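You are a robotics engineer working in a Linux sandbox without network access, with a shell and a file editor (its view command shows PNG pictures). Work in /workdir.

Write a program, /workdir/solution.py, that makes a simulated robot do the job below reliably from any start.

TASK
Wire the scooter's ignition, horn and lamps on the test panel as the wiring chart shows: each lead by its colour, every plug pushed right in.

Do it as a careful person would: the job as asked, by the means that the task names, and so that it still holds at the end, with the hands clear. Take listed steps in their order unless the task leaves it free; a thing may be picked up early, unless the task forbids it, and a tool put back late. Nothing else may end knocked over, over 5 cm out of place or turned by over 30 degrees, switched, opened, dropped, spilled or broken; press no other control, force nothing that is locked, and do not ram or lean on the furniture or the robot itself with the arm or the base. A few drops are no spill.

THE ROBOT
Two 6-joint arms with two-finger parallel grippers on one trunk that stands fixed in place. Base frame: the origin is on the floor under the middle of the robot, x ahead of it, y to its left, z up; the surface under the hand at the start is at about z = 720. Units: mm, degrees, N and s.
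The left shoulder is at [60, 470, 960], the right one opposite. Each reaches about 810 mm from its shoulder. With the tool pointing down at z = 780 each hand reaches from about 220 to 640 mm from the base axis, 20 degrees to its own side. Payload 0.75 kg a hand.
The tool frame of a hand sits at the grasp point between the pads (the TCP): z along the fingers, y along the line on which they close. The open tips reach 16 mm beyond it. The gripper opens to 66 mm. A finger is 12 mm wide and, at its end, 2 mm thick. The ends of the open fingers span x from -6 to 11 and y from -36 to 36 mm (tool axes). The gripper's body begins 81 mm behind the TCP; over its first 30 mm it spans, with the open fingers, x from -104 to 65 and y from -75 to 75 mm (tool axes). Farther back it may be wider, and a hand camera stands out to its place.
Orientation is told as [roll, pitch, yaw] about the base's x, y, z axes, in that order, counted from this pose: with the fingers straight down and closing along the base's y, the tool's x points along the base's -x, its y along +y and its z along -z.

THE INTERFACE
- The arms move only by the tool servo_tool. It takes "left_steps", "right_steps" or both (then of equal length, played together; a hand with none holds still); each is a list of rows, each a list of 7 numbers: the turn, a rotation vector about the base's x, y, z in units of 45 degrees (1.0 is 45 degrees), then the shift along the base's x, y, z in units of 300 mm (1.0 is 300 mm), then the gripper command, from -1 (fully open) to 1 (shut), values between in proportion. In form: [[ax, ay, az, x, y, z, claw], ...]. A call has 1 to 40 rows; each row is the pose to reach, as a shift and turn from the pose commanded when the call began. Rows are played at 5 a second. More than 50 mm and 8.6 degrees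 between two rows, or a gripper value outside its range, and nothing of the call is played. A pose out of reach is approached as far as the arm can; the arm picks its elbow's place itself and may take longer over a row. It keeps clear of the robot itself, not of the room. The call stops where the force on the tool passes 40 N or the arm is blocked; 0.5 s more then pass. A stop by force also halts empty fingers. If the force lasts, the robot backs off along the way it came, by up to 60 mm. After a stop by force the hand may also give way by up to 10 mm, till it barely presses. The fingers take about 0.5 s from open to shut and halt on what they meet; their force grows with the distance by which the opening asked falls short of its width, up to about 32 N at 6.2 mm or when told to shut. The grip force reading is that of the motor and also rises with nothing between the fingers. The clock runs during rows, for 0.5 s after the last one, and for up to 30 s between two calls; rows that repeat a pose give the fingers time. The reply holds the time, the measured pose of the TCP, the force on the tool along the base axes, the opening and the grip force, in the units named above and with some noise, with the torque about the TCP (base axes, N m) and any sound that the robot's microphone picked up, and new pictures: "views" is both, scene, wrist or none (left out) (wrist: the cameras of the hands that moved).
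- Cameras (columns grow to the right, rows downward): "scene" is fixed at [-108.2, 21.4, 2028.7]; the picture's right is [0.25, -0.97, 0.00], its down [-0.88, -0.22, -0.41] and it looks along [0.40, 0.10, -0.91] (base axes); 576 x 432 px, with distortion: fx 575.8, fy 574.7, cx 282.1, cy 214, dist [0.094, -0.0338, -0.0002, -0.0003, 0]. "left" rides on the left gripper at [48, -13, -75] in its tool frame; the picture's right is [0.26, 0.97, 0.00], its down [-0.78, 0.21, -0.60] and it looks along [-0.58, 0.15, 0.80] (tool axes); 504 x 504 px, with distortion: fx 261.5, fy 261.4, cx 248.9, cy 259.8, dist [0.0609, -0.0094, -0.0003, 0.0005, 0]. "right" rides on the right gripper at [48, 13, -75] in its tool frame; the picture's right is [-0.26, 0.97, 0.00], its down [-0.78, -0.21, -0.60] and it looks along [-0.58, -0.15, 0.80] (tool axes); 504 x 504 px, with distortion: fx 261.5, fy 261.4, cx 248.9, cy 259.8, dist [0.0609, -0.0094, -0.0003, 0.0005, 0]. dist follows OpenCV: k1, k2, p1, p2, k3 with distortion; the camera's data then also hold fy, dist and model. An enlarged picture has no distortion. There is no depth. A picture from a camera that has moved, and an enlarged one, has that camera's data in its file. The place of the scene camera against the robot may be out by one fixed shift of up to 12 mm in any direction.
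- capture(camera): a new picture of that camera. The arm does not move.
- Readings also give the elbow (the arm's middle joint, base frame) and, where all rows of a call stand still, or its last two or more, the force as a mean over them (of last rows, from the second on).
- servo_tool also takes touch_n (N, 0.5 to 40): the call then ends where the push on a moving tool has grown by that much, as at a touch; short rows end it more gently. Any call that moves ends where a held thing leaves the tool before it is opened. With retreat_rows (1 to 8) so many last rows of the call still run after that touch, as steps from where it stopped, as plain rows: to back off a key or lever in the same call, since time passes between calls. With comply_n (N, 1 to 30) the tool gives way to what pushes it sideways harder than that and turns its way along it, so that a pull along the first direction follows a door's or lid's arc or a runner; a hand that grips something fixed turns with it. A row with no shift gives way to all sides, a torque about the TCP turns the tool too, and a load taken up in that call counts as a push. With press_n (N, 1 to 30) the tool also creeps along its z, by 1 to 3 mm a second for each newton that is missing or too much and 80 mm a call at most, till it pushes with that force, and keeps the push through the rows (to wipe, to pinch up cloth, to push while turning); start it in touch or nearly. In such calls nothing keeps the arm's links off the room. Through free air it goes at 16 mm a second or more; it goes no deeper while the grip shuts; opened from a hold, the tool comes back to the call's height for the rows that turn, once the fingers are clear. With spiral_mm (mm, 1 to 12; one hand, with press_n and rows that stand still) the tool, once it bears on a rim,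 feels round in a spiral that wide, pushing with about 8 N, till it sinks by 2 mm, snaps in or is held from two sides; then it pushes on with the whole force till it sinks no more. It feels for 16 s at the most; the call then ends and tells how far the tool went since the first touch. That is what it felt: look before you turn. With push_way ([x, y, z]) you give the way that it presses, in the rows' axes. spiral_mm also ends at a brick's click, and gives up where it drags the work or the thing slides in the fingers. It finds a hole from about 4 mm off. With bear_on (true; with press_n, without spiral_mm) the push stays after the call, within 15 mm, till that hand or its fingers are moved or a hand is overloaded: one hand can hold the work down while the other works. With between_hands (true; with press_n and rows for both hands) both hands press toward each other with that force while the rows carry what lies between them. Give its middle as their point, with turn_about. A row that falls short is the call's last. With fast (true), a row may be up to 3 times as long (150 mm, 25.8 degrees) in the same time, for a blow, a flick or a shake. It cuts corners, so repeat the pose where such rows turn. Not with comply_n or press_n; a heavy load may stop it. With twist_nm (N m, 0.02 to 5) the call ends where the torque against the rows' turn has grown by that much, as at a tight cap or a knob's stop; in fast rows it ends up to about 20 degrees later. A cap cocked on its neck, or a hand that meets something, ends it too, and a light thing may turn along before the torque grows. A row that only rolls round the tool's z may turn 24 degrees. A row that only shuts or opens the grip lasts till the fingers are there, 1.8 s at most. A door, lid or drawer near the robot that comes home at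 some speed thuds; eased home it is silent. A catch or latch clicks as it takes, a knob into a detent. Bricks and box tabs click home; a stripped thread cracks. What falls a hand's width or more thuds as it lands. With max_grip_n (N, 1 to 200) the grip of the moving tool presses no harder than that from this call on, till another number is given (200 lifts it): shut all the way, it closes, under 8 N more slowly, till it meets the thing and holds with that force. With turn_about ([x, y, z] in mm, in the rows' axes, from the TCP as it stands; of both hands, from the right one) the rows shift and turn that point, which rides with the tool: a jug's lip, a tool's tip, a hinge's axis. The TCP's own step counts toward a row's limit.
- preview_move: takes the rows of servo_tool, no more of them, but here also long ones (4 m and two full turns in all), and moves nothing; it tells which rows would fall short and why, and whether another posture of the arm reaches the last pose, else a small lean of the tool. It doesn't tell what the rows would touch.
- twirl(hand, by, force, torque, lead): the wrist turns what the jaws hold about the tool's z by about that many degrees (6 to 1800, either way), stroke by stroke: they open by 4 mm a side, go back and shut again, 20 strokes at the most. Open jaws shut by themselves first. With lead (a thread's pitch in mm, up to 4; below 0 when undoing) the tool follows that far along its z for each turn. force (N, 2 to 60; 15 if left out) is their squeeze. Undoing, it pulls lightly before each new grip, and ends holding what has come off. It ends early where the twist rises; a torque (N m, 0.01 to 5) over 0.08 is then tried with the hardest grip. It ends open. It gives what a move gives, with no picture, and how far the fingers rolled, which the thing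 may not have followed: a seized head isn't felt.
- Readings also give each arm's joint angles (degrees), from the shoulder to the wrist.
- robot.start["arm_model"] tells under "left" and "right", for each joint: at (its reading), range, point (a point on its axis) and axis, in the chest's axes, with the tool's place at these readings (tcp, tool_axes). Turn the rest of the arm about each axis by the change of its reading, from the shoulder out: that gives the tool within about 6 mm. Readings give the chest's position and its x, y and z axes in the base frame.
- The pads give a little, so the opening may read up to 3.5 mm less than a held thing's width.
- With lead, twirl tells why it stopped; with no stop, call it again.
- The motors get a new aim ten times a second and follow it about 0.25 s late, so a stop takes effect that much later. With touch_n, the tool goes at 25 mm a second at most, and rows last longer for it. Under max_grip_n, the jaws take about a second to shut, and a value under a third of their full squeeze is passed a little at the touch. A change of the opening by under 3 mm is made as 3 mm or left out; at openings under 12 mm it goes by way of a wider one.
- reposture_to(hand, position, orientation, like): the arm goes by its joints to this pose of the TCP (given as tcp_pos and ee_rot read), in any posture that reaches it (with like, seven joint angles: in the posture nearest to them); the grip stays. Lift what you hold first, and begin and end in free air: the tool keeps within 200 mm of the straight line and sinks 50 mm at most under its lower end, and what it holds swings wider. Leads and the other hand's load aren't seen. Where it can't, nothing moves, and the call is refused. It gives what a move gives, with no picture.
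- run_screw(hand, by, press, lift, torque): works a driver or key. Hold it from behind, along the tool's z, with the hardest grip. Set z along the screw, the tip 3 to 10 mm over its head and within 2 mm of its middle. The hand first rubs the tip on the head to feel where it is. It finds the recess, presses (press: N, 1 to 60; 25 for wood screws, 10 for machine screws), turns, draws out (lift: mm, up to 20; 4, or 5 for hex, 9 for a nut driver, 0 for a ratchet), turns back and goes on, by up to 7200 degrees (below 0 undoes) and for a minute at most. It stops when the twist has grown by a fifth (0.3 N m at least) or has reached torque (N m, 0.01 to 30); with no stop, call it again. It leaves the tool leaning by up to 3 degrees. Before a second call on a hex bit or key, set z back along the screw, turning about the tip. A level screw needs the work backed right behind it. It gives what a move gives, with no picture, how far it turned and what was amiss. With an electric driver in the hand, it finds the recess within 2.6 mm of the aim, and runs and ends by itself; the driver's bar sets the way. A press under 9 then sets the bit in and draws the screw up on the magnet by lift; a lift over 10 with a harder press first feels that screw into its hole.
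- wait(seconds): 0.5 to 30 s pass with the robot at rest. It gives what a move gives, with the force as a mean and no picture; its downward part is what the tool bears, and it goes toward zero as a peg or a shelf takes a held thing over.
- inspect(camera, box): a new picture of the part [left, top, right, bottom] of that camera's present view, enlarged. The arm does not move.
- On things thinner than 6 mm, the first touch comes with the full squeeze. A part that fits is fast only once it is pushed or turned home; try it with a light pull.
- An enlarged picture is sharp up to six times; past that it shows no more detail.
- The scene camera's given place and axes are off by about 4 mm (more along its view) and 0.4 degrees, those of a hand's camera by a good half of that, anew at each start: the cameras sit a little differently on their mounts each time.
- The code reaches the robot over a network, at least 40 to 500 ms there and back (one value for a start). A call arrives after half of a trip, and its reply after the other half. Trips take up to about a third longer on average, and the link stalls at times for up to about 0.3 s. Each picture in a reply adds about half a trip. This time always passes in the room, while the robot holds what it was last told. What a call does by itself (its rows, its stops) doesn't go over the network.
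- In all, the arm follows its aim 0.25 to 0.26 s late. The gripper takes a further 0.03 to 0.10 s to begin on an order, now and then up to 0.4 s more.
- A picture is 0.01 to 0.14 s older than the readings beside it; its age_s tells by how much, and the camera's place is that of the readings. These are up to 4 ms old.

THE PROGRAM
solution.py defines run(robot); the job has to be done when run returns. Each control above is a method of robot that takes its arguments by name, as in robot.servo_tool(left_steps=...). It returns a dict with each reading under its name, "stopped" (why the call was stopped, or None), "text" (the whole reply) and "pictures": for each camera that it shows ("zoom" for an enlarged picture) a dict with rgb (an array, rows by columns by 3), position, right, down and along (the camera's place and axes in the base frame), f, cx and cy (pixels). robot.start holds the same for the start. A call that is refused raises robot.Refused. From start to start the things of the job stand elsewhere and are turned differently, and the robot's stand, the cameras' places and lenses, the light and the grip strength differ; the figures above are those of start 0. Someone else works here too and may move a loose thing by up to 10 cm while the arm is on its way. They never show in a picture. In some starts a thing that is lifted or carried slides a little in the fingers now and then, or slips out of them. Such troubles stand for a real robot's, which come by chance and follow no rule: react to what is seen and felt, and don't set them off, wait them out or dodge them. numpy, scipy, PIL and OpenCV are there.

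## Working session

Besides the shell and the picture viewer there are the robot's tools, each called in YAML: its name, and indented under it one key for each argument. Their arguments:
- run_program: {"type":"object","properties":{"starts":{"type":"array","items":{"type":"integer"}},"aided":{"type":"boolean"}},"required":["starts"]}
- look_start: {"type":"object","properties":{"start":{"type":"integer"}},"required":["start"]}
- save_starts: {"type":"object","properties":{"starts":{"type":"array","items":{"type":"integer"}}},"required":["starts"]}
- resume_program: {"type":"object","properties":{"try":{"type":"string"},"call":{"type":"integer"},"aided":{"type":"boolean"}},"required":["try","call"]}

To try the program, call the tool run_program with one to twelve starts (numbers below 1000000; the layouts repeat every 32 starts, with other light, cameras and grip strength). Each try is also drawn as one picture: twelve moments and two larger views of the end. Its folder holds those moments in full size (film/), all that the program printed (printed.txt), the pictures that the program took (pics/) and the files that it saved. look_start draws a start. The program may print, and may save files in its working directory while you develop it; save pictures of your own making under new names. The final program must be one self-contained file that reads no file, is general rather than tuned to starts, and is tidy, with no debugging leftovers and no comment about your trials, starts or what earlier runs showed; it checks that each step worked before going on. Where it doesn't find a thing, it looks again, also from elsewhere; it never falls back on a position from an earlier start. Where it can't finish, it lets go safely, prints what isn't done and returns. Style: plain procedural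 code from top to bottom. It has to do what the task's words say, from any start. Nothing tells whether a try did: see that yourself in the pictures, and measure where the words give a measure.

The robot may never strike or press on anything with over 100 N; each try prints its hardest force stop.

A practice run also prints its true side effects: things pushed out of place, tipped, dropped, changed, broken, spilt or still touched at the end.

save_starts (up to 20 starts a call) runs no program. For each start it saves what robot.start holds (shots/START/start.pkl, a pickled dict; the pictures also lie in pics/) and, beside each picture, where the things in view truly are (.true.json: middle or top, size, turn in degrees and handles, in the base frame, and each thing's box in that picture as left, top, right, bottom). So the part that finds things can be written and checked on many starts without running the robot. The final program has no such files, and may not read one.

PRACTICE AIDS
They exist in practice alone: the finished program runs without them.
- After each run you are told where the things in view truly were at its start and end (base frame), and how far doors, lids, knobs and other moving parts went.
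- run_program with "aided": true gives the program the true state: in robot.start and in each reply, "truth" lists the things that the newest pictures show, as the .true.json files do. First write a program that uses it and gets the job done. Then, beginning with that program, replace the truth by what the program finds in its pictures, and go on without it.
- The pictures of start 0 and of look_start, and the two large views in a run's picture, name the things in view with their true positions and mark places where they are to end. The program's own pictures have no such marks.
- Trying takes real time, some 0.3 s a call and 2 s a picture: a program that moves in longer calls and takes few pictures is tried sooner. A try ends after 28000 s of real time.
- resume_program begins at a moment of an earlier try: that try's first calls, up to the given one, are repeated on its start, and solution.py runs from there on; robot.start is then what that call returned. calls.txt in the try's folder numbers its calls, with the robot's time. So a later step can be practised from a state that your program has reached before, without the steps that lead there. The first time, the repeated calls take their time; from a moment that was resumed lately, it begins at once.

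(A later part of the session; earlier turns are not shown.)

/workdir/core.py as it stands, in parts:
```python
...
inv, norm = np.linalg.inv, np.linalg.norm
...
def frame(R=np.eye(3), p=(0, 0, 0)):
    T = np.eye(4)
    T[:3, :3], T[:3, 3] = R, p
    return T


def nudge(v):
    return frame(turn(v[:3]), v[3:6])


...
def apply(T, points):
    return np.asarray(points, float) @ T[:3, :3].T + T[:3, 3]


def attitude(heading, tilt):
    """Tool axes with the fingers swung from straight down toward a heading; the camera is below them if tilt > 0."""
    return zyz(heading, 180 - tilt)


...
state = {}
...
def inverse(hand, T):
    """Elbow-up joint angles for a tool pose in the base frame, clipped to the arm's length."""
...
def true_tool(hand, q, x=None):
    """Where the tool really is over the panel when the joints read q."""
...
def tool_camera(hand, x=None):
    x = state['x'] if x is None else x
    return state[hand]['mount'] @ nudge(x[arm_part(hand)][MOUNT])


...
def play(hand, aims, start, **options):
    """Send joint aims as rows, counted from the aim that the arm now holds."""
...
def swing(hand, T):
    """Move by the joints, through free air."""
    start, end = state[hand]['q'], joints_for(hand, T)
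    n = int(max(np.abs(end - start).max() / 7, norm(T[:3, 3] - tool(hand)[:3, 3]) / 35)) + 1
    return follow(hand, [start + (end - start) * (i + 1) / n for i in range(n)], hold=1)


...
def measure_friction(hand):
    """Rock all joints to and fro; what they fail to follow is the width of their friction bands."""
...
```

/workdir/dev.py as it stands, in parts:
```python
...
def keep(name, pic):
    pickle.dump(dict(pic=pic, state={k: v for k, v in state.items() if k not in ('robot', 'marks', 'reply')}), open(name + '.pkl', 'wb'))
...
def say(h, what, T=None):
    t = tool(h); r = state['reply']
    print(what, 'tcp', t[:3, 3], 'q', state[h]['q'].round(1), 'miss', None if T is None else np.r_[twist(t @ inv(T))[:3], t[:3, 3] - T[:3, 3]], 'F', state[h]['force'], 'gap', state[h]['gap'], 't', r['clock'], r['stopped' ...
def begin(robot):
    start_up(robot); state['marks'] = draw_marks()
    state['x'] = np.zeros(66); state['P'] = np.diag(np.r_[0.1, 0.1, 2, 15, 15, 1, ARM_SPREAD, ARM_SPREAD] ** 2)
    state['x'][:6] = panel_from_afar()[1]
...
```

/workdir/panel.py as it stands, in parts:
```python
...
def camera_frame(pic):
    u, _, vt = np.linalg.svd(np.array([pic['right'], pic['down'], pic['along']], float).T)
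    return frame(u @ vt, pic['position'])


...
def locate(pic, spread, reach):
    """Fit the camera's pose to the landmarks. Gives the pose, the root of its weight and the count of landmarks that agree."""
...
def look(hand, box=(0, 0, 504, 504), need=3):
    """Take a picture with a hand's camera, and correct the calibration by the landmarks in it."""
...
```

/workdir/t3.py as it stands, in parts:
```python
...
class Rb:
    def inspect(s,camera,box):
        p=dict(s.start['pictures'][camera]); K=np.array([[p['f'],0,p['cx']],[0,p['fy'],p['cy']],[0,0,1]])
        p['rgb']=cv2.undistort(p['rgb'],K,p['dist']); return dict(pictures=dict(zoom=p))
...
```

```bash
cd /workdir; cat panel.py; cat plug.py; cat dev.py; cat lib.py; cat mk.sh; cat show.py
```

```text
# ---------------------------------------------------------------- the panel
# Places on the panel are counted from its middle at the level of the sockets: x away from the robot, y to the left.

# Socket: x, y and the type size of the word printed in front of it.
SOCKETS = {
    'MAGNETO IGN': (1, 162, 11.6), 'MAGNETO LIGHT': (1, 122, 11.35), 'COIL IGN': (1, 62, 11.6),
    'COIL STOP': (1, 22, 10.05), 'HORN HORN': (1, -50, 9.2), 'HEADLAMP HEAD': (1, -140, 9.7),
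    'SWITCH IN': (-67, 115, 12.65), 'SWITCH STOP': (-67, 75, 10.05), 'SWITCH HORN': (-67, 35, 9.2),
    'SWITCH HEAD': (-67, -5, 9.7), 'SWITCH TAIL': (-67, -45, 12.7), 'TAIL LAMP TAIL': (-67, -115, 12.7)}
CAPTIONS = {
    'MAGNETO': (-28, 141.9, 11.35), 'COIL': (-28, 42, 14.1), 'HORN': (-28, -50, 11.35),
    'HEADLAMP': (-28, -140, 11.7), 'SWITCH': (-95, 35, 12.7), 'TAIL LAMP': (-95, -135, 14.1)}
PLATE_HALF, PLATE_Z, BOARD_Z, SOCKET_HEIGHT = (105, 195), -20.0, -32.0, 764.0

# Letter: advance and pen strokes, in hundredths of the type size.
GLYPHS = {
    'A': (72, "11 6 33 63 39 63 61 6, 22 23 50 23"),
    'C': (72, "62 51 53 61 39 64 19 56 12 35 19 13 39 5 54 9 63 19"),
    'D': (72, "14 6 14 63 38 63 56 54 61 35 56 15 38 6 14 6"),
    'E': (67, "56 63 14 63 14 6 57 6, 14 35 53 35"),
    'G': (78, "64 52 54 62 39 64 19 56 12 35 19 13 39 5 54 7 65 13 65 31 46 31"),
    'H': (72, "14 6 14 63, 58 6 58 63, 14 35 58 35"),
    'I': (28, "14 6 14 63"),
    'L': (61, "14 63 14 6 52 6"),
    'M': (83, "13 6 13 63 21 63 42 6 62 63 70 63 70 6"),
    'N': (72, "13 6 13 63 17 63 55 6 59 6 59 63"),
    'O': (78, "39 5 19 13 12 35 19 56 39 64 59 56 66 35 59 13 39 5"),
    'P': (67, "14 6 14 63 42 63 56 55 56 38 42 30 14 30"),
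    'R': (72, "14 6 14 63 45 63 59 56 59 40 45 32 14 32, 42 32 59 6"),
    'S': (67, "54 54 45 63 33 64 20 62 13 51 20 40 46 32 56 20 48 8 33 5 19 8 11 17"),
    'T': (61, "7 63 54 63, 30 63 30 6"),
    'W': (94, "9 63 26 6 47 63 68 6 85 63"),
    ' ': (28, "")}


def lettering(word, x, y, size):
    lines, pen = [], 0
    for before, letter in zip(' ' + word, word):
        pen -= {'TA': 7, 'TO': 2}.get(before + letter, 0)
        advance, strokes = GLYPHS[letter]
        lines += [np.array(s.split(), float).reshape(-1, 2) + [pen, 0] for s in strokes.split(',') if s]
        pen += advance
    return [np.c_[x - 0.07 + (s[:, 1] - 34.5) * size / 100, y - (s[:, 0] - pen / 2) * size / 100] for s in lines]


def draw_mark(centre, half, lines, width):
    n = np.round((np.array(half) + 4) * 12).astype(int)
    ink = np.zeros(2 * n + 1, np.uint8)
    points = [np.round(((s - centre[:2]) * 12 + n)[:, ::-1] * 16).astype(np.int32) for s in lines]
    cv2.polylines(ink, points, False, 255, round(width * 12), cv2.LINE_AA, 4)
    return dict(centre=np.array(centre, float), half=np.array(half), ink=ink.astype(np.float32))


def draw_marks():
    """The socket rings and pieces of the printed words: the landmarks by which a camera finds its place."""
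    angles = np.radians(np.arange(0, 361, 15))
    ring = 2.55 * np.c_[np.cos(angles), np.sin(angles)]
    marks = [draw_mark((x, y, 0), (5, 5), [ring + [x, y]], 0.85) for x, y, _ in SOCKETS.values()]
    words = [(name.split()[-1], x - 14, y, size, 0) for name, (x, y, size) in SOCKETS.items()]
    for word, x, y, size, z in words + [(name, *place, PLATE_Z) for name, place in CAPTIONS.items()]:
        lines = lettering(word, x, y, size)
        across = np.vstack(lines)[:, 1]
        cuts = np.linspace(across.min() - 2.5, across.max() + 2.5, max(1, round((np.ptp(across) + 5) / 17)) + 1)
        marks += [draw_mark((x, (a + b) / 2, z), (0.345 * size + 1, (b - a) / 2), lines, 0.13 * size) for a, b in zip(cuts, cuts[1:])]
    return marks


# ---------------------------------------------------------------- pictures

def camera_frame(pic):
    u, _, vt = np.linalg.svd(np.array([pic['right'], pic['down'], pic['along']], float).T)
    return frame(u @ vt, pic['position'])


def pixels(pic, points, T=None):
    T = pic['T'] if T is None else T
    c = (np.asarray(points, float) - T[:3, 3]) @ T[:3, :3]
    return c[..., :2] / np.maximum(c[..., 2:], 1.0) * pic['f'] + [pic['cx'], pic['cy']]


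def flatten(pic, image, centre, half, k, T=None):
    """A level patch as if seen from straight above, k pixels to the mm; rows run along x, columns along y."""
    n = np.round(np.array(half) * k).astype(int)
    K = np.array([[pic['f'], 0, pic['cx']], [0, pic['f'], pic['cy']], [0, 0, 1]])
    plane = np.array([[0, 1 / k, centre[0] - n[0] / k], [1 / k, 0, centre[1] - n[1] / k], [0, 0, centre[2]], [0, 0, 1]])
    H = K @ inv(pic['T'] if T is None else T)[:3] @ plane
    patch = cv2.warpPerspective(image, H, (2 * n[1] + 1, 2 * n[0] + 1), flags=cv2.INTER_LINEAR | cv2.WARP_INVERSE_MAP)
    patch[H[2, 0] * np.arange(2 * n[1] + 1) + H[2, 1] * np.arange(2 * n[0] + 1)[:, None] + H[2, 2] < 1] = 0
    return patch


def peak(score):
    """Offset of the best match from the middle of a score map, and its score."""
    i, j = np.unravel_index(np.argmax(score), score.shape)
    if not (0 < i < score.shape[0] - 1 and 0 < j < score.shape[1] - 1):
        return np.zeros(2), 0.0
    s = score[i - 1:i + 2, j - 1:j + 2].astype(float)
    mixed = (s[2, 2] + s[0, 0] - s[0, 2] - s[2, 0]) / 4
    curve = np.array([[s[0, 1] + s[2, 1] - 2 * s[1, 1], mixed], [mixed, s[1, 0] + s[1, 2] - 2 * s[1, 1]]])
    step = -np.linalg.pinv(curve) @ [(s[2, 1] - s[0, 1]) / 2, (s[1, 2] - s[1, 0]) / 2]
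    return np.array([i, j]) + step.clip(-1, 1) - np.array(score.shape) // 2, s[1, 1]


def match_mark(pic, grey, T, mark, reach, k):
    """Scores of a landmark at all places within reach of where it is expected; None if it cannot be in view."""
    uv = pixels(pic, mark['centre'] + np.array([[0, 0, 0], [1, 0, 0], [0, 1, 0]]), T)
    J = (uv[1:] - uv[0]).T
    scale = np.linalg.svd(J, compute_uv=False)
    margin = (reach - 5) * scale[0]
    if (mark['centre'] - T[:3, 3]) @ T[:3, 2] < 30 or scale[1] < 0.45:
        return None
    if np.any(uv[0] < -margin) or np.any(uv[0] > np.array(grey.shape[::-1]) + margin):
        return None
    blur = inv(J.T @ J) + np.eye(2) * (0.5 if reach > 8 else 0.15) ** 2
    grid = np.stack(np.mgrid[-3 * k:3 * k + 1, -3 * k:3 * k + 1], -1) / k
    kernel = np.exp(-0.5 * np.einsum('abi,ij,abj->ab', grid, inv(blur), grid))
    skip, middle, n = 12 // k, np.array(mark['ink'].shape) // 2, np.round(mark['half'] * k).astype(int)
    ink = cv2.GaussianBlur(mark['ink'], (0, 0), 4 / k)[middle[0] % skip::skip, middle[1] % skip::skip]
    low, high = middle // skip - n, middle // skip + n + 1
    template = cv2.filter2D(ink, -1, kernel)[low[0]:high[0], low[1]:high[1]]
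    patch = flatten(pic, grey, mark['centre'], (n + round(reach * k)) / k, k, T)
    return np.nan_to_num(cv2.matchTemplate(patch, template, cv2.TM_CCOEFF_NORMED)).clip(-1, 1)


def sight_marks(pic, grey, T, reach):
    """Landmarks found in a picture: their places on the panel, and their pixels."""
    k = 2 if reach > 8 else 3 if reach > 3 else 6
    maps = [(mark['centre'], match_mark(pic, grey, T, mark, reach, k)) for mark in state['marks']]
    maps = [(centre, score) for centre, score in maps if score is not None]
    shift = np.zeros(2)
    if reach > 8 and maps:
        votes = sum(cv2.dilate((score - 0.5).clip(0) ** 2, np.ones((13, 13))) for _, score in maps)
        i, j = np.unravel_index(np.argmax(cv2.GaussianBlur(votes, (0, 0), 2)), votes.shape)
        maps = [(centre, np.pad(score, 14)[i:i + 29, j:j + 29]) for centre, score in maps]
        shift = (np.array([i, j]) - np.array(votes.shape) // 2) / k
    found = [(centre, *peak(score)) for centre, score in maps]
    found = [(centre, centre + np.r_[shift + offset / k, 0]) for centre, offset, best in found if best > (0.6 if reach > 3 else 0.75)]
    found = np.reshape(found, (-1, 2, 3))
    return found[:, 0], pixels(pic, found[:, 1], T)


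def locate(pic, spread, reach):
    """Fit the camera's pose to the landmarks. Gives the pose, the root of its weight and the count of landmarks that agree."""
    grey = pic['rgb'].astype(np.float32).mean(2)
    prior = np.linalg.cholesky(inv(spread)).T
    v = np.zeros(6)
    for r in [reach] + [r for r in (7, 3, 1.5) if r < reach]:
        places, uv = sight_marks(pic, grey, pic['T'] @ nudge(v), r)
        if len(places) < 2:
            return None, None, 0
        noise = np.hypot(0.25, 0.08 * pic['f'] / norm(places - pic['T'][:3, 3], axis=1))[:, None]

        def misses(v):
            return ((pixels(pic, places, pic['T'] @ nudge(v)) - uv) / noise).ravel()

        for tolerance in np.repeat([40, 12, 4] if r >= 3 else [4, 2.5], 3):
            distance = norm(misses(v).reshape(-1, 2), axis=1)
            weight = np.repeat(1 / np.sqrt(1 + (distance / tolerance) ** 4), 2)
            A = jacobian(misses, v, [0.01] * 6) * weight[:, None]
            v = v - np.linalg.lstsq(np.vstack([A, prior]), np.r_[weight * misses(v), prior @ v], rcond=None)[0]
    u, s, vt = np.linalg.svd(A, full_matrices=False)
    pull = -u.T @ (weight * misses(v))
    return pic['T'] @ nudge(v), (s[:, None] * vt, pull), int((distance < 3).sum())


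def look(hand, box=(0, 0, 504, 504), need=3):
    """Take a picture with a hand's camera, and correct the calibration by the landmarks in it."""
    pic = dict(state['robot'].inspect(camera=hand, box=[int(b) for b in box])['pictures']['zoom'], hand=hand)
    arm = state[hand]
    q = arm['q'] = inverse(hand, camera_frame(pic) @ inv(arm['mount']))
    rest = np.arange(len(state['x']))[arm_part(hand)][REST]
    fade = np.ones(len(state['x']))
    fade[rest] = min(nearness(hand, q), 0.98)
    state['x'], state['P'] = state['x'] * fade, state['P'] * np.outer(fade, fade)
    state['P'][rest, rest] += (1 - fade[rest] ** 2) * ARM_SPREAD[REST] ** 2
    arm['seen_at'] = q

    def camera(x):
        return true_tool(hand, q, x) @ tool_camera(hand, x)

    pic['T'] = camera(state['x'])
    A = jacobian(lambda x: twist(inv(pic['T']) @ camera(x)), state['x'], [0.01] * len(state['x']))
    spread = A @ state['P'] @ A.T
    doubt = np.sqrt(np.trace(spread[:3, :3])) * np.radians(1) * (pic['T'][2, 3] + 100) + np.sqrt(np.trace(spread[3:, 3:]))
    reach = float(np.clip(2 * doubt + 3, 6, 70))
    T, weight, pic['marks'] = locate(pic, spread * 4, reach)
    if pic['marks'] >= (need if reach < 15 else 10):
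        calibrate(hand, lambda x: weight[0] @ twist(inv(T) @ camera(x)) - weight[1])
        pic['T'] = camera(state['x'])
    else:
        pic['marks'] = 0
    return pic


def panel_from_afar():
    """The rough place of the blue-grey panel in the scene camera's picture, in the base frame."""
    pic = state['robot'].inspect(camera='scene', box=[0, 0, 576, 432])['pictures']['zoom']
    rgb = cv2.GaussianBlur(pic['rgb'].astype(np.float32), (0, 0), 1)
    blue = np.clip((rgb[..., 2] + rgb[..., 1] - 2 * rgb[..., 0]) / (rgb.sum(2) + 60), -0.1, 0.1)
    centre, k = np.array([500, 0, SOCKET_HEIGHT + PLATE_Z]), 0.25
    plan = flatten(pic, blue, centre, (500, 700), k, camera_frame(pic))
    grid = np.stack(np.mgrid[-40:41, -62:63], -1) / k
    best = (-1, None)
    for yaw in range(-20, 21, 4):
        inside = np.all(np.abs(grid @ turn([0, 0, yaw])[:2, :2]) < PLATE_HALF, -1)
        offset, score = peak(cv2.matchTemplate(plan, inside.astype(np.float32), cv2.TM_CCOEFF_NORMED))
        if score > best[0]:
            best = score, np.r_[0, 0, yaw, centre[:2] + offset / k, SOCKET_HEIGHT]
    return best


# ---------------------------------------------------------------- plugs
# A plug's frame sits in the middle of its eight-sided body, z toward the pin, x out of one of the flats.

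RADIUS, BODY, PIN_TIP, TAIL = 7.0, 12.5, 26.5, 22.5
HUES = {'red': (3, 10, 0.5), 'yellow': (48, 7, 0.6), 'green': (131, 25, 0.35), 'blue': (221, 11, 0.45), 'purple': (284, 25, 0.35)}


def colour_map(rgb, colour):
    """How much each pixel looks like a lead of this colour, from 0 to 1."""
    hue, saturation, value = cv2.split(cv2.cvtColor(cv2.GaussianBlur(rgb, (0, 0), 0.7).astype(np.float32) / 255, cv2.COLOR_RGB2HSV))
    if colour == 'white':
        return np.clip((0.26 - saturation) / 0.08, 0, 1) * np.clip((value - 0.42) / 0.2, 0, 1)
    middle, width, least = HUES[colour]
    return (np.clip((width - np.abs(wrap(hue - middle))) / 4 + 0.5, 0, 1) * np.clip((saturation - least) / 0.15 + 0.5, 0, 1)
            * np.clip((value - 0.1) / 0.08, 0, 1))


def lying_plug(x, y, z, heading):
    return frame(zyz(heading, 90, 180), (x, y, z))


def heading_of(v):
    return np.degrees(np.arctan2(v[1], v[0]))


def plug_template(heading, k):
    grid = np.stack(np.mgrid[-28 * k:28 * k + 1, -28 * k:28 * k + 1], -1) / k @ turn([0, 0, heading])[:2, :2]
    along, across = grid[..., 0], np.abs(grid[..., 1])
    width = np.where(along > -BODY, RADIUS + 0.3, np.interp(along, [-TAIL - 0.1, -TAIL, -BODY], [1.5, 2.5, 4.5]))
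    inside = np.clip((width - across) * k + 0.5, 0, 1) * np.clip((BODY - along) * k + 0.5, 0, 1) * (along > -TAIL - 3)
    around = (1 - inside) * (across < 12) * (along > -TAIL - 3) * (along < BODY + 7) * ((along < BODY) | (across > 2))
    return (inside / inside.sum() - around / around.sum()).astype(np.float32)


def find_plugs(pic, colour, centre, half, least=0.6):
    """Plugs of a colour that lie flat, with their axis at centre's height, best first."""
    k = 1
    plan = flatten(pic, colour_map(pic['rgb'], colour), centre, (half[0] + 28, half[1] + 28), k)
    headings = np.arange(0, 360, 10)
    scores = np.stack([cv2.matchTemplate(plan, plug_template(a, k), cv2.TM_CCORR) for a in headings])
    found = []
    while scores.max() > least and len(found) < 6:
        n, i, j = np.unravel_index(np.argmax(scores), scores.shape)
        a, b, c = scores[n - 1, i, j], scores[n, i, j], scores[(n + 1) % 36, i, j]
        offset = (np.array([i, j]) - np.array(scores.shape[1:]) // 2) / k
        found.append((b, lying_plug(*(centre[:2] + offset), centre[2], headings[n] + 5 * (a - c) / (a - 2 * b + c - 1e-6))))
        scores[:, max(0, i - 13):i + 14, max(0, j - 13):j + 14] = 0
    return found


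import pickle
np.set_printoptions(precision=2, suppress=True, linewidth=200)
def keep(name, pic):
    pickle.dump(dict(pic=pic, state={k: v for k, v in state.items() if k not in ('robot', 'marks', 'reply')}), open(name + '.pkl', 'wb'))
def dump(name='state'):
    pickle.dump({k: v for k, v in state.items() if k not in ('robot', 'marks', 'reply')}, open(name + '.pkl', 'wb'))
def restore(robot, data):
    import base64, zlib
    state.update(pickle.loads(zlib.decompress(base64.b64decode(data)))); state['robot'] = robot; state['marks'] = draw_marks()
def scene(name, centre, half=200):
    pic = state['robot'].start['pictures'].get('scene') if 'scenecam' not in state else state['scenecam']
    pic = state['scenecam'] = {k: v for k, v in pic.items() if k != 'rgb'}
    c = apply(nudge(state['x'][:6]), centre)
    u, v = pixels(pic, c, camera_frame(pic)); w = min(half * pic['f'] / norm(c - pic['position']), 288)
    u = np.clip(u, w, 576 - w); v = np.clip(v, .75 * w, 432 - .75 * w)
    keep(name, state['robot'].inspect(camera='scene', box=[int(u - w), int(v - .75 * w), int(u + w), int(v + .75 * w)])['pictures']['zoom'])
def say(h, what, T=None):
    t = tool(h); r = state['reply']
    print(what, 'tcp', t[:3, 3], 'q', state[h]['q'].round(1), 'miss', None if T is None else np.r_[twist(t @ inv(T))[:3], t[:3, 3] - T[:3, 3]], 'F', state[h]['force'], 'gap', state[h]['gap'], 't', r['clock'], r['stopped'] or '')
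def begin(robot):
    start_up(robot); state['marks'] = draw_marks()
    state['x'] = np.zeros(66); state['P'] = np.diag(np.r_[0.1, 0.1, 2, 15, 15, 1, ARM_SPREAD, ARM_SPREAD] ** 2)
    state['x'][:6] = panel_from_afar()[1]
def grasp_pose(plug, tilt=40, height=-2.5, ahead=2.0):
    R = turn([0, -90 + tilt, 0]) 
    return plug @ frame(R, np.array([height, 0, ahead]) - 16 * R[:, 2])
import os
for f in ('core.py','panel.py','plug.py','job.py','dev.py'):
    if os.path.exists('/workdir/'+f): exec(open('/workdir/'+f).read())
def load(run,n):
    d=pickle.load(open(f'/workdir/runs/{run}/{n}.pkl','rb')); state.update(d.get('state',{})); 
    if 'marks' not in state: state['marks']=draw_marks()
    return d['pic']
def bright(rgb,g=0.7): return (255*(rgb[:,:,::-1]/255.)**g).astype(np.uint8).copy()
#!/bin/bash
# mk.sh exp.py [statefile]
cd /workdir
cat core.py panel.py plug.py $( [ -f job.py ] && echo job.py ) dev.py > solution.py
if [ -n "$2" ]; then python3 -c "
import base64,zlib;print('DATA =',repr(base64.b64encode(zlib.compress(open('$2','rb').read())).decode()))" >> solution.py; fi
cat $1 >> solution.py
python3 -m py_compile solution.py
import sys,pickle,cv2,numpy as np
# usage: show.py out cols dir name...
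out,cols,d=sys.argv[1],int(sys.argv[2]),sys.argv[3]
ims=[]
for n in sys.argv[4:]:
    if n.endswith('.png') or n.endswith('.jpg'): im=cv2.imread(f'{d}/{n}')
    else: im=pickle.load(open(f'{d}/{n}.pkl','rb'))['pic']['rgb'][:,:,::-1].copy()
    im=(255*(im/255.)**0.7).astype(np.uint8)
    cv2.putText(im,n[-28:],(3,14),0,0.45,(0,255,255),1)
    ims.append(im)
H=max(i.shape[0] for i in ims);W=max(i.shape[1] for i in ims)
ims=[np.pad(i,((0,H-i.shape[0]),(0,W-i.shape[1]),(0,0))) for i in ims]
while len(ims)%cols: ims.append(ims[0]*0)
cv2.imwrite(f'tmp/{out}.png',np.vstack([np.hstack(ims[i:i+cols]) for i in range(0,len(ims),cols)]))
```

```bash
cd /workdir; cat e5.py; cat e6.py; cat runs/008*/printed.txt | cut -c1-260; ls runs/008*; ls runs/009*; cat runs/009*/printed.txt | cut -c1-260
```

```text
def run(robot):
    begin(robot); h = 'left'
    measure_friction(h); print('band', state[h]['band'])
    swing('right', inv(nudge(state['x'][:6])) @ frame(attitude(0, 0), (330, -380, 950)))
    for p, R in (((-10, 90, 190), attitude(0, 0)), ((-30, 200, 110), attitude(90, -30))):
        T = frame(R, p); swing(h, T); say(h, 'swing', T); pic = look(h); print('marks', pic['marks']); say(h, 'seen', T)
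    print(state['x'][:36])
    plugs = find_plugs(pic, 'yellow', np.array([0, 250, BOARD_Z + 7]), (120, 60))
    for s, P in plugs: print(s, P[:3, 3], heading_of(P[:3, 2]))
    P = max((P for _, P in plugs), key=lambda P: P[0, 3])
    G = grasp_pose(P); state[h]['opening'] = 30
    T = frame(p=(0, 0, 40)) @ G; glide(h, T, hold=1); say(h, 'hover', T); settle(h, T); say(h, 'hover', T)
    pic = look(h); keep('hover', pic); print('marks', pic['marks']); say(h, 'seen', T)
    plugs = find_plugs(pic, 'yellow', P[:3, 3], (10, 10))
    for s, P in plugs: print(s, P[:3, 3], heading_of(P[:3, 2]))
    G = grasp_pose(plugs[0][1])
    T = frame(p=(0, 0, 6)) @ G; glide(h, T, step=10, hold=1); say(h, 'low', T); settle(h, T); say(h, 'low', T)
    glide(h, G, step=3, hold=1); say(h, 'down', G); settle(h, G, tries=2); say(h, 'down', G)
    pic = look(h); keep('down', pic); print('marks', pic['marks']); say(h, 'seen', G)
    scene('s0', P[:3, 3] + [0, 40, 40], 130)
    set_opening(h, 0, rows=4); say(h, 'shut', G); print(state['reply']['text'])
    keep('shut', look(h, (170, 110, 370, 310)))
    T = frame(p=(0, 0, 70)) @ G; glide(h, T, hold=1); say(h, 'up', T)
    keep('up', look(h, (170, 110, 370, 310))); scene('s1', P[:3, 3] + [0, 40, 40], 130)
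    glide(h, frame(attitude(30, 10), (0, 150, 70))); say(h, 'mid')
    T = frame(attitude(15, 50), (-8, 120, 55)); glide(h, T, hold=1); say(h, 'over', T)
    pic = look(h); keep('over', pic); print('marks', pic['marks']); scene('s2', (0, 180, 30), 180)
    dump()
def run(robot):
    begin(robot); h = 'left'
    measure_friction(h); print('band', state[h]['band'])
    swing('right', inv(nudge(state['x'][:6])) @ frame(attitude(0, 0), (330, -380, 950)))
    for p, R in (((-10, 90, 190), attitude(0, 0)), ((-20, 40, 90), attitude(25, 25)), ((-10, 20, 60), attitude(25, 50))):
        T = frame(R, p); swing(h, T); pic = look(h); print('marks', pic['marks']); say(h, 'seen', T)
    qc = state[h]['q'].copy(); log = []
    def step(d, n=1, picture=True):
        nonlocal qc
        play(h, [qc + d * (i + 1) / n for i in range(n)], qc); qc = qc + d
        qr = state[h]['q'].copy(); t = state['reply']['clock']
        if picture:
            pic = state['robot'].inspect(camera=h, box=[100, 0, 400, 300])['pictures']['zoom']
            C = camera_frame(pic); qp = inverse(h, C @ inv(state[h]['mount']))
            pic['T'] = true_tool(h, qp) @ tool_camera(h)
            T, w, n = locate(pic, np.diag([.3, .3, .3, 2, 2, 2.]) ** 2, 6)
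            Tr = true_tool(h, qr) @ tool_camera(h)
            tip = lambda T: apply(T, [0, -20, 105])
            print(t, 'read', qr - qc, 'cam', qp - qc, 'n', n, 'pnp-cam', tip(T) - tip(pic['T']), 'pnp-read', tip(T) - tip(Tr))
        else: print(t, 'read', qr - qc)
    sg = np.array([1, -1, -1, 1, 1, 1.])
    step(sg * 2, 2)
    for _ in range(14): step(-sg * 0.15)
    for _ in range(14): step(sg * 0.15)
    for s in (-1.6, 1.6, -1.6, 1.6, -1.4, 1.4, -1.4, 1.4): step(sg * s, picture=False)
band [0.17 0.58 0.39 0.16 0.23 0.03]
swing tcp [-11.12  89.56 186.6 ] q [-34.9  18.2  86.4   0.1  75.6 -34.9] miss [ 0.2   0.1  -0.   -1.12 -0.44 -3.4 ] F [-3.5  2.8  0.1] gap 65.9 t 10.3 
marks 25
seen tcp [-12.88  86.5  179.39] q [-34.9  18.1  86.5   0.1  75.5 -35. ] miss [ -0.81   0.83   2.6   -2.88  -3.5  -10.61] F [-3.5  2.8  0.1] gap 65.9 t 10.3 
swing tcp [-31.53 201.49 112.35] q [ -7.3  10.7 117.8 -35.4  54.6 -72.7] miss [ 1.04  0.5   0.6  -1.53  1.49  2.35] F [ 4.9 -0.7 -1.5] gap 65.9 t 14.9 
marks 16
seen tcp [-28.26 198.07 114.06] q [ -7.3  10.6 117.9 -35.4  54.6 -72.7] miss [ 0.56  0.87  0.07  1.74 -1.93  4.06] F [ 4.9 -0.7 -1.5] gap 65.9 t 14.9 
[  0.06   0.03  -0.52 432.22 131.13 764.53   0.35   0.98  -0.35  -1.29  -0.05  -1.34   0.    -0.03  -0.03  -0.13  -0.1   -0.    -0.07   0.01   0.     0.    -0.01  -0.53   0.08   0.07  -0.03   1.82
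  -2.2    1.89  -0.02   0.05   0.04   0.12   0.02   0.29]
0.89514685 [ 20. 252. -25.] -90.10606824606657
0.89192057 [-27. 252. -25.] -89.20238834619522
hover tcp [ 20.2  259.57  26.39] q [  6.8  31.9 109.3 -48.4  56.8 -46.1] miss [-0.22  0.05  0.27  0.18 -0.71  1.63] F [-4.2 -0.3  1.5] gap 29.9 t 17.5 
hover tcp [ 21.77 260.39  25.07] q [  6.8  32.2 109.  -48.2  56.7 -45.9] miss [-0.03 -0.2   0.06  1.75  0.1   0.31] F [ 3.5  1.2 -0.6] gap 29.9 t 22.0 
marks 3
seen tcp [ 23.61 258.89  26.59] q [  6.8  32.1 109.1 -48.2  56.7 -45.8] miss [ 0.11 -0.06 -0.03  3.59 -1.39  1.83] F [ 3.5  1.2 -0.6] gap 29.9 t 22.0 
0.89364475 [ 21. 253. -25.] -89.4340193271637
low tcp [ 18.96 260.37  -8.67] q [  7.   36.9 109.8 -51.2  53.1 -41.1] miss [ 0.29  0.12 -0.   -1.96 -0.92  0.57] F [1.6 0.2 2. ] gap 29.9 t 24.2 
low tcp [ 20.78 260.2  -10.07] q [  7.1  37.4 109.4 -51.7  53.3 -40.7] miss [-0.11 -0.02  0.03 -0.14 -1.09 -0.83] F [ 2.9 -0.2 -3.2] gap 29.9 t 28.7 
down tcp [ 22.16 260.83 -14.09] q [  7.2  38.1 109.  -51.9  52.9 -40.3] miss [-0.01 -0.1   0.19  1.24 -0.46  1.15] F [-3.   0.2  2. ] gap 29.9 t 30.1 
down tcp [ 21.86 261.83 -15.1 ] q [  7.3  38.2 109.  -51.8  52.9 -40.1] miss [-0.   -0.1   0.09  0.94  0.54  0.14] F [-0.5 -0.2 -1.8] gap 29.9 t 32.4 
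marks 0
seen tcp [ 21.72 261.53 -15.02] q [  7.3  38.2 109.1 -51.9  52.8 -40. ] miss [ 0.02 -0.16  0.11  0.8   0.25  0.22] F [-0.5 -0.2 -1.8] gap 29.9 t 32.4 
shut tcp [ 23.33 261.75 -15.2 ] q [  7.2  38.2 108.9 -51.9  52.5 -40.2] miss [ 0.29 -0.34  0.29  2.41  0.46  0.04] F [-0.8  0.4  0. ] gap 12.6 t 34.7 
clock: 34.7
left_tcp_pos: [451.9, 393.4, 751.4]
left_ee_rot: [-2.0, 39.0, 86.6]
left_ft_force: [-0.8, 0.4, 0.0]
left_mean force: [0.68, 0.24, -0.34]
left_ft_torque: [0.02, -0.04, 0.07]
left_finger_gap: 12.6
left_grasp_force: 32.8
left_joint angles: [-7.2, 38.3, 0.0, 108.9, 52.0, 52.6, 40.1]
left_elbow: [291.1, 499.1, 1158.1]
right_tcp_pos: [328.3, -378.9, 954.5]
right_ee_rot: [0.7, 0.6, 0.1]
right_ft_force: [2.3, 0.9, 0.5]
right_mean force: [2.92, 1.21, 0.49]
right_ft_torque: [-0.09, 0.08, 0.03]
right_finger_gap: 65.9
right_grasp_force: 0.1
right_joint angles: [18.1, -10.1, 0.0, 121.9, 1.0, 68.5, 17.7]
right_elbow: [65.9, -468.0, 1266.0]
left joints allow a turn about the tool's z of: [210.0, -130.0]
chest position: [0.0, 0.1, 959.9]
chest axes: [[1.0, 0.0, 0.0], [0.0, 1.0, 0.0], [0.0, 0.0, 1.0]]
up tcp [ 20.08 260.48  52.35] q [  7.2  28.3 109.7 -46.8  59.6 -48.7] miss [-0.4   0.36 -0.5  -0.84 -0.8  -2.4 ] F [ 0.3 -0.7 -3.1] gap 12.6 t 36.8 
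mid tcp [  2.43 153.09  71.29] q [-30.4  20.6 107.1  12.2  47.7 -64.6] miss None F [-1.5  0.7  0.3] gap 12.6 t 40.7 
over tcp [ -6.49 121.95  55.69] q [ -49.9   24.6  124.2   87.6   44.2 -135.9] miss [ 0.16 -0.13 -0.48  1.51  1.95  0.69] F [ 0.9 -0.4  1. ] gap 12.6 t 43.2 
marks 0
calls.txt
down.pkl
film
film.png
hover.pkl
over.pkl
pics
printed.txt
s0.pkl
s1.pkl
s2.pkl
shut.pkl
solution.py
state.pkl
up.pkl
calls.txt
film
film.png
pics
printed.txt
solution.py
band [0.19 0.58 0.34 0.14 0.13 0.03]
marks 25
seen tcp [-13.28  86.59 179.53] q [-34.9  18.1  86.5   0.1  75.6 -34.9] miss [ -0.8    0.93   2.56  -3.28  -3.41 -10.47] F [-3.7  2.2 -1.1] gap 65.9 t 10.3 
marks 20
seen tcp [-18.67  44.25  91.99] q [-50.8  25.1  98.2  32.4  54.1 -91.5] miss [ 0.47 -0.24  0.32  1.33  4.25  1.99] F [-0.1 -0.5  1.8] gap 65.9 t 13.7 
marks 13
seen tcp [-9.53 17.67 62.87] q [ -60.5   36.4   97.4   63.6   59.6 -122.8] miss [-0.29 -0.2  -0.56  0.47 -2.33  2.87] F [-1.1  3.5  2.1] gap 65.9 t 16.1 
Traceback (most recent call last):
  File "solution.py", line 561, in run
    step(sg * 2, 2)
    ~~~~^^^^^^^^^^^
  File "solution.py", line 558, in step
    print(t, 'read', qr - qc, 'cam', qp - qc, 'n', n, 'pnp-cam', tip(T) - tip(pic['T']), 'pnp-read', tip(T) - tip(Tr))
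                                                                 ~~~^^^
  File "solution.py", line 557, in <lambda>
    tip = lambda T: apply(T, [0, -20, 105])
                    ~~~~~^^^^^^^^^^^^^^^^^^
  File "solution.py", line 43, in apply
    return np.asarray(points, float) @ T[:3, :3].T + T[:3, 3]
                                       ~^^^^^^^^
TypeError: 'NoneType' object is not subscriptable
```

View /workdir/start0/pics/000_scene.png

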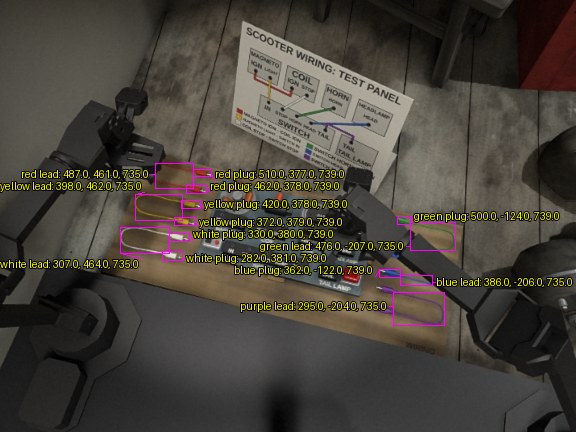

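```bash
cd /workdir; python3 show.py m 4 runs/008_start7 hover down shut up over s0 s1 s2; ls runs
```

```text
002_start1
004_start1
005_start4
006_start4
007_start7
008_start7
009_start7
```

View /workdir/tmp/m.png

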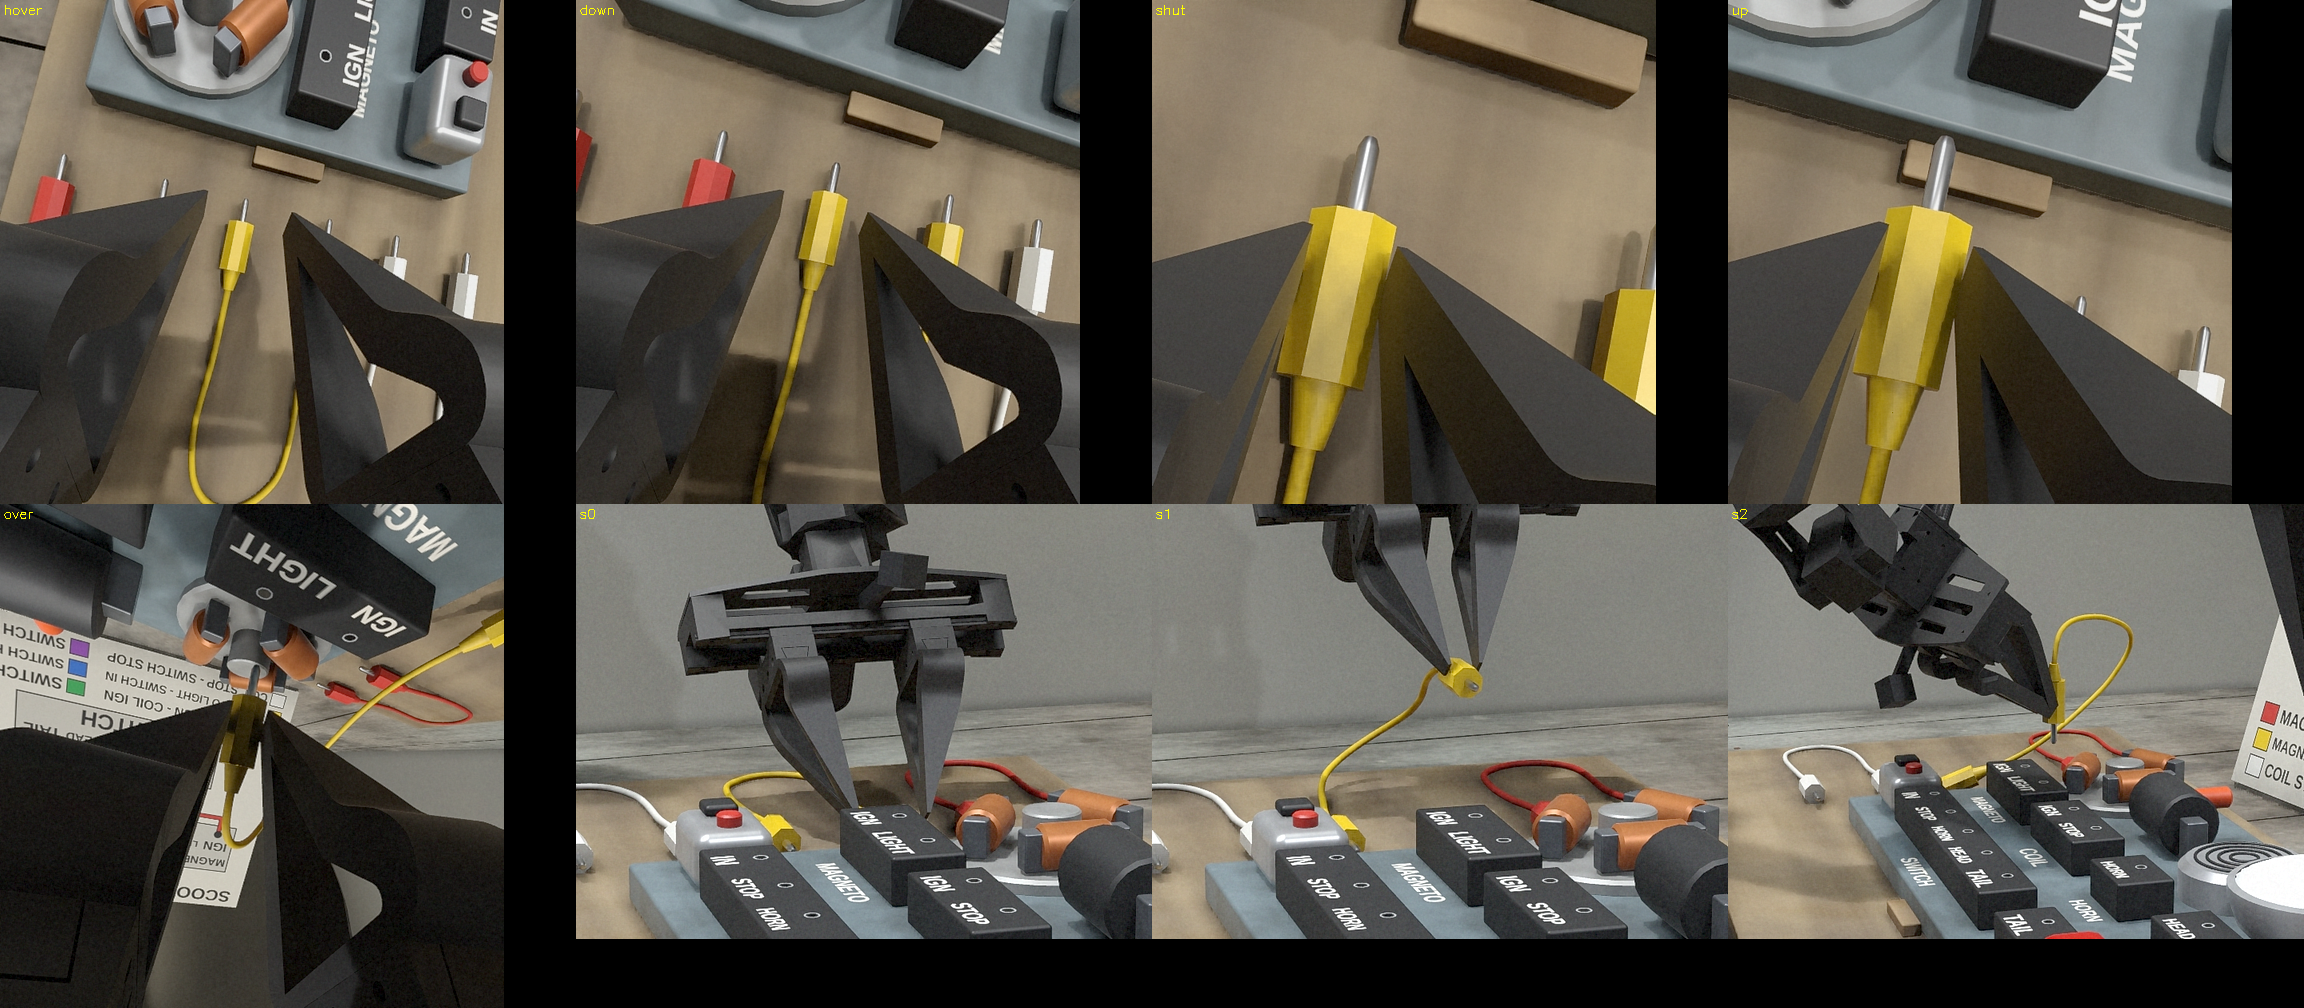

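```bash
cd /workdir; cat > e6.py <<'EOF'
def run(robot):
    begin(robot); h = 'left'
    measure_friction(h); print('band', state[h]['band'])
    swing('right', inv(nudge(state['x'][:6])) @ frame(attitude(0, 0), (330, -380, 950)))
    for p, R in (((-10, 90, 190), attitude(0, 0)), ((-20, 40, 90), attitude(25, 25)), ((-10, 20, 60), attitude(25, 50)), ((-10, 20, 50), attitude(25, 45))):
        T = frame(R, p); swing(h, T); pic = look(h); print('marks', pic['marks']); say(h, 'seen', T)
    keep('a', pic)
    qc = state[h]['q'].copy(); log = []
    def step(d, n=1, picture=True):
        nonlocal qc
        play(h, [qc + d * (i + 1) / n for i in range(n)], qc); qc = qc + d
        qr = state[h]['q'].copy(); t = state['reply']['clock']
        if picture:
            pic = state['robot'].inspect(camera=h, box=[0, 0, 504, 504])['pictures']['zoom']
            C = camera_frame(pic); qp = inverse(h, C @ inv(state[h]['mount']))
            pic['T'] = true_tool(h, qp) @ tool_camera(h)
            T, w, n = locate(pic, np.diag([.3, .3, .3, 2, 2, 2.]) ** 2, 8)
            if T is None: print('none'); return
            Tr = true_tool(h, qr) @ tool_camera(h)
            tip = lambda T: apply(T, [0, -40, 105])
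            print(t, 'read', qr - qc, 'cam', qp - qc, 'n', n, 'pnp', tip(T), 'pnp-cam', tip(T) - tip(pic['T']), 'pnp-read', tip(T) - tip(Tr), 'age', pic.get('age_s'))
        else: print(t, 'read', qr - qc)
    sg = np.array([1, -1, -1, 1, 1, 1.])
    step(sg * 2, 2)
    for _ in range(12): step(-sg * 0.15)
    for _ in range(12): step(sg * 0.15)
    for s in (-1.6, 1.6, -1.6, 1.6, -1.4, 1.4, -1.4, 1.4): step(sg * s, picture=False)
    for s in (0.05,)*8 + (0,)*4: step(sg * s, picture=False)
EOF
./mk.sh e6.py
```

```text
(no output)
```

run_program:
  starts: [7]

```text
start 7: the program ran to its end; ended at 71 s after 83 calls; force stops 0; side effects: none; picture: runs/010_start7/film.png
truly, at the start (base frame, mm): red lead middle [520.0, 468.0, 735.0]; red plug middle [496.0, 385.0, 739.0], turned 0.0 degrees; red plug middle [544.0, 385.0, 739.0], turned 0.0 degrees; yellow lead middle [430.0, 468.0, 735.0]; yellow plug middle [406.0, 385.0, 739.0], turned 0.0 degrees; yellow plug middle [454.0, 385.0, 739.0], turned 0.0 degrees; white lead middle [339.0, 468.0, 735.0]; white plug middle [316.0, 385.0, 739.0], turned 0.0 degrees; white plug middle [364.0, 385.0, 739.0], turned 0.0 degrees; green lead middle [519.0, -200.0, 735.0]; green plug middle [494.0, -116.0, 739.0], turned 0.0 degrees; green plug middle [542.0, -116.0, 739.0], turned 0.0 degrees; blue lead middle [429.0, -200.0, 735.0]; blue plug middle [404.0, -116.0, 739.0], turned 0.0 degrees; blue plug middle [452.0, -116.0, 739.0], turned 0.0 degrees; purple lead middle [338.0, -200.0, 735.0]
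truly, at the end (base frame, mm): red lead middle [520.0, 468.0, 735.0]; red plug middle [496.0, 385.0, 739.0], turned 0.0 degrees; red plug middle [544.0, 385.0, 739.0], turned 0.0 degrees; yellow lead middle [430.0, 468.0, 735.0]; yellow plug middle [406.0, 385.0, 739.0], turned 0.0 degrees; yellow plug middle [454.0, 385.0, 739.0], turned 0.0 degrees; white lead middle [339.0, 468.0, 735.0]; white plug middle [316.0, 385.0, 739.0], turned 0.0 degrees; white plug middle [364.0, 385.0, 739.0], turned 0.0 degrees; green lead middle [519.0, -200.0, 735.0]; green plug middle [494.0, -116.0, 739.0], turned 0.0 degrees; green plug middle [542.0, -116.0, 739.0], turned 0.0 degrees; blue lead middle [429.0, -200.0, 735.0]; blue plug middle [404.0, -116.0, 739.0], turned 0.0 degrees; blue plug middle [452.0, -116.0, 739.0], turned 0.0 degrees; purple lead middle [338.0, -200.0, 735.0]
.38  0.   -0.31] pnp-read [ 0.47  0.23 -0.12] age 0.045
42.1 read [ 0.11  0.96 -0.11 -0.22 -0.3   0.27] cam [ 0.06  0.84 -0.11 -0.26 -0.34  0.3 ] n 12 pnp [16.07 25.1  18.83] pnp-cam [ 0.24  0.09 -0.26] pnp-read [ 0.1  -0.68  0.63] age 0.037
43.5 read [ 0.    1.03 -0.04 -0.28 -0.44  0.22] cam [-0.07  1.01 -0.08 -0.34 -0.42  0.2 ] n 12 pnp [16.91 24.99 19.53] pnp-cam [ 0.36  0.15 -0.14] pnp-read [ 0.04 -0.47  0.12] age 0.016
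44.9 read [ 0.12  1.22 -0.   -0.43 -0.59  0.43] cam [ 0.05  1.12  0.09 -0.44 -0.55  0.36] n 11 pnp [18.43 26.73 19.88] pnp-cam [ 0.4  -0.07 -0.09] pnp-read [-0.16 -0.15  0.38] age 0.028
46.2 read [ 0.06  1.29  0.16 -0.21 -0.47  0.45] cam [-0.01  1.26  0.06 -0.23 -0.34  0.32] n 11 pnp [20.41 27.59 22.01] pnp-cam [ 0.33 -0.06 -0.08] pnp-read [ 0.34 -0.67  0.76] age 0.033
47.5 read [ 0.02  1.48 -0.21 -0.43 -0.28  0.49] cam [ 0.02  1.4  -0.05 -0.35 -0.4   0.4 ] n 9 pnp [22.21 27.53 23.52] pnp-cam [ 0.19 -0.32  0.07] pnp-read [-0.   -0.15  0.06] age 0.022
48.8 read [ 0.11  1.56  0.   -0.38 -0.54  0.4 ] cam [ 0.06  1.48  0.03 -0.4  -0.5   0.38] n 9 pnp [23.98 28.69 24.28] pnp-cam [ 0.32 -0.14 -0.27] pnp-read [ 0.02 -0.34  0.2 ] age 0.037
50.1 read [ 0.02  1.67  0.13  0.11 -0.67 -0.1 ] cam [-0.04  1.61  0.18  0.16 -0.67 -0.19] n 8 pnp [26.26 28.52 26.1 ] pnp-cam [ 0.31 -0.12 -0.12] pnp-read [ 0.09 -0.44  0.31] age 0.026
51.5 read [ 0.02  1.77 -0.03 -0.01 -0.36  0.04] cam [ 0.02  1.74 -0.12 -0.08 -0.3   0.13] n 6 pnp [28.24 29.55 28.73] pnp-cam [-0.08 -0.3  -0.14] pnp-read [ 0.06 -0.53  0.41] age 0.047
52.8 read [ 0.22  0.13 -0.73 -0.02  0.2   0.56]
53.7 read [ 0.19  1.82 -0.09 -0.59 -0.27  0.54]
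54.6 read [ 0.33  0.14 -0.4   0.16 -0.16  0.09]
55.5 read [ 0.17  1.58  0.35 -0.47 -0.62  0.19]
56.5 read [ 0.07  0.18 -0.33  0.04  0.04  0.22]
57.4 read [ 0.16  1.6   0.48 -0.51 -0.72 -0.11]
58.3 read [ 0.27  0.12 -0.44  0.16 -0.    0.01]
59.2 read [ 0.28  1.55  0.58  0.02 -0.91 -0.23]
60.1 read [ 0.24  1.59  0.26 -0.1  -0.77  0.18]
61.1 read [ 0.21  1.61  0.3  -0.12 -0.88  0.22]
62.0 read [ 0.2   1.63  0.08 -0.22 -0.75  0.5 ]
63.0 read [ 0.17  1.71 -0.19 -0.24 -0.31  0.53]
63.8 read [ 0.13  1.66 -0.3  -0.37 -0.33  0.72]
64.8 read [ 0.18  1.68 -0.38 -0.45 -0.39  0.8 ]
65.7 read [ 0.16  1.73 -0.41 -0.43 -0.38  0.79]
66.7 read [ 0.09  1.78 -0.36 -0.38 -0.37  0.68]
67.6 read [ 0.11  1.71 -0.31 -0.33 -0.46  0.67]
68.6 read [ 0.11  1.72 -0.4  -0.42 -0.36  0.71]
69.6 read [ 0.1   1.68 -0.38 -0.38 -0.43  0.7 ]
70.5 read [ 0.1   1.69 -0.47 -0.46 -0.33  0.74]
```

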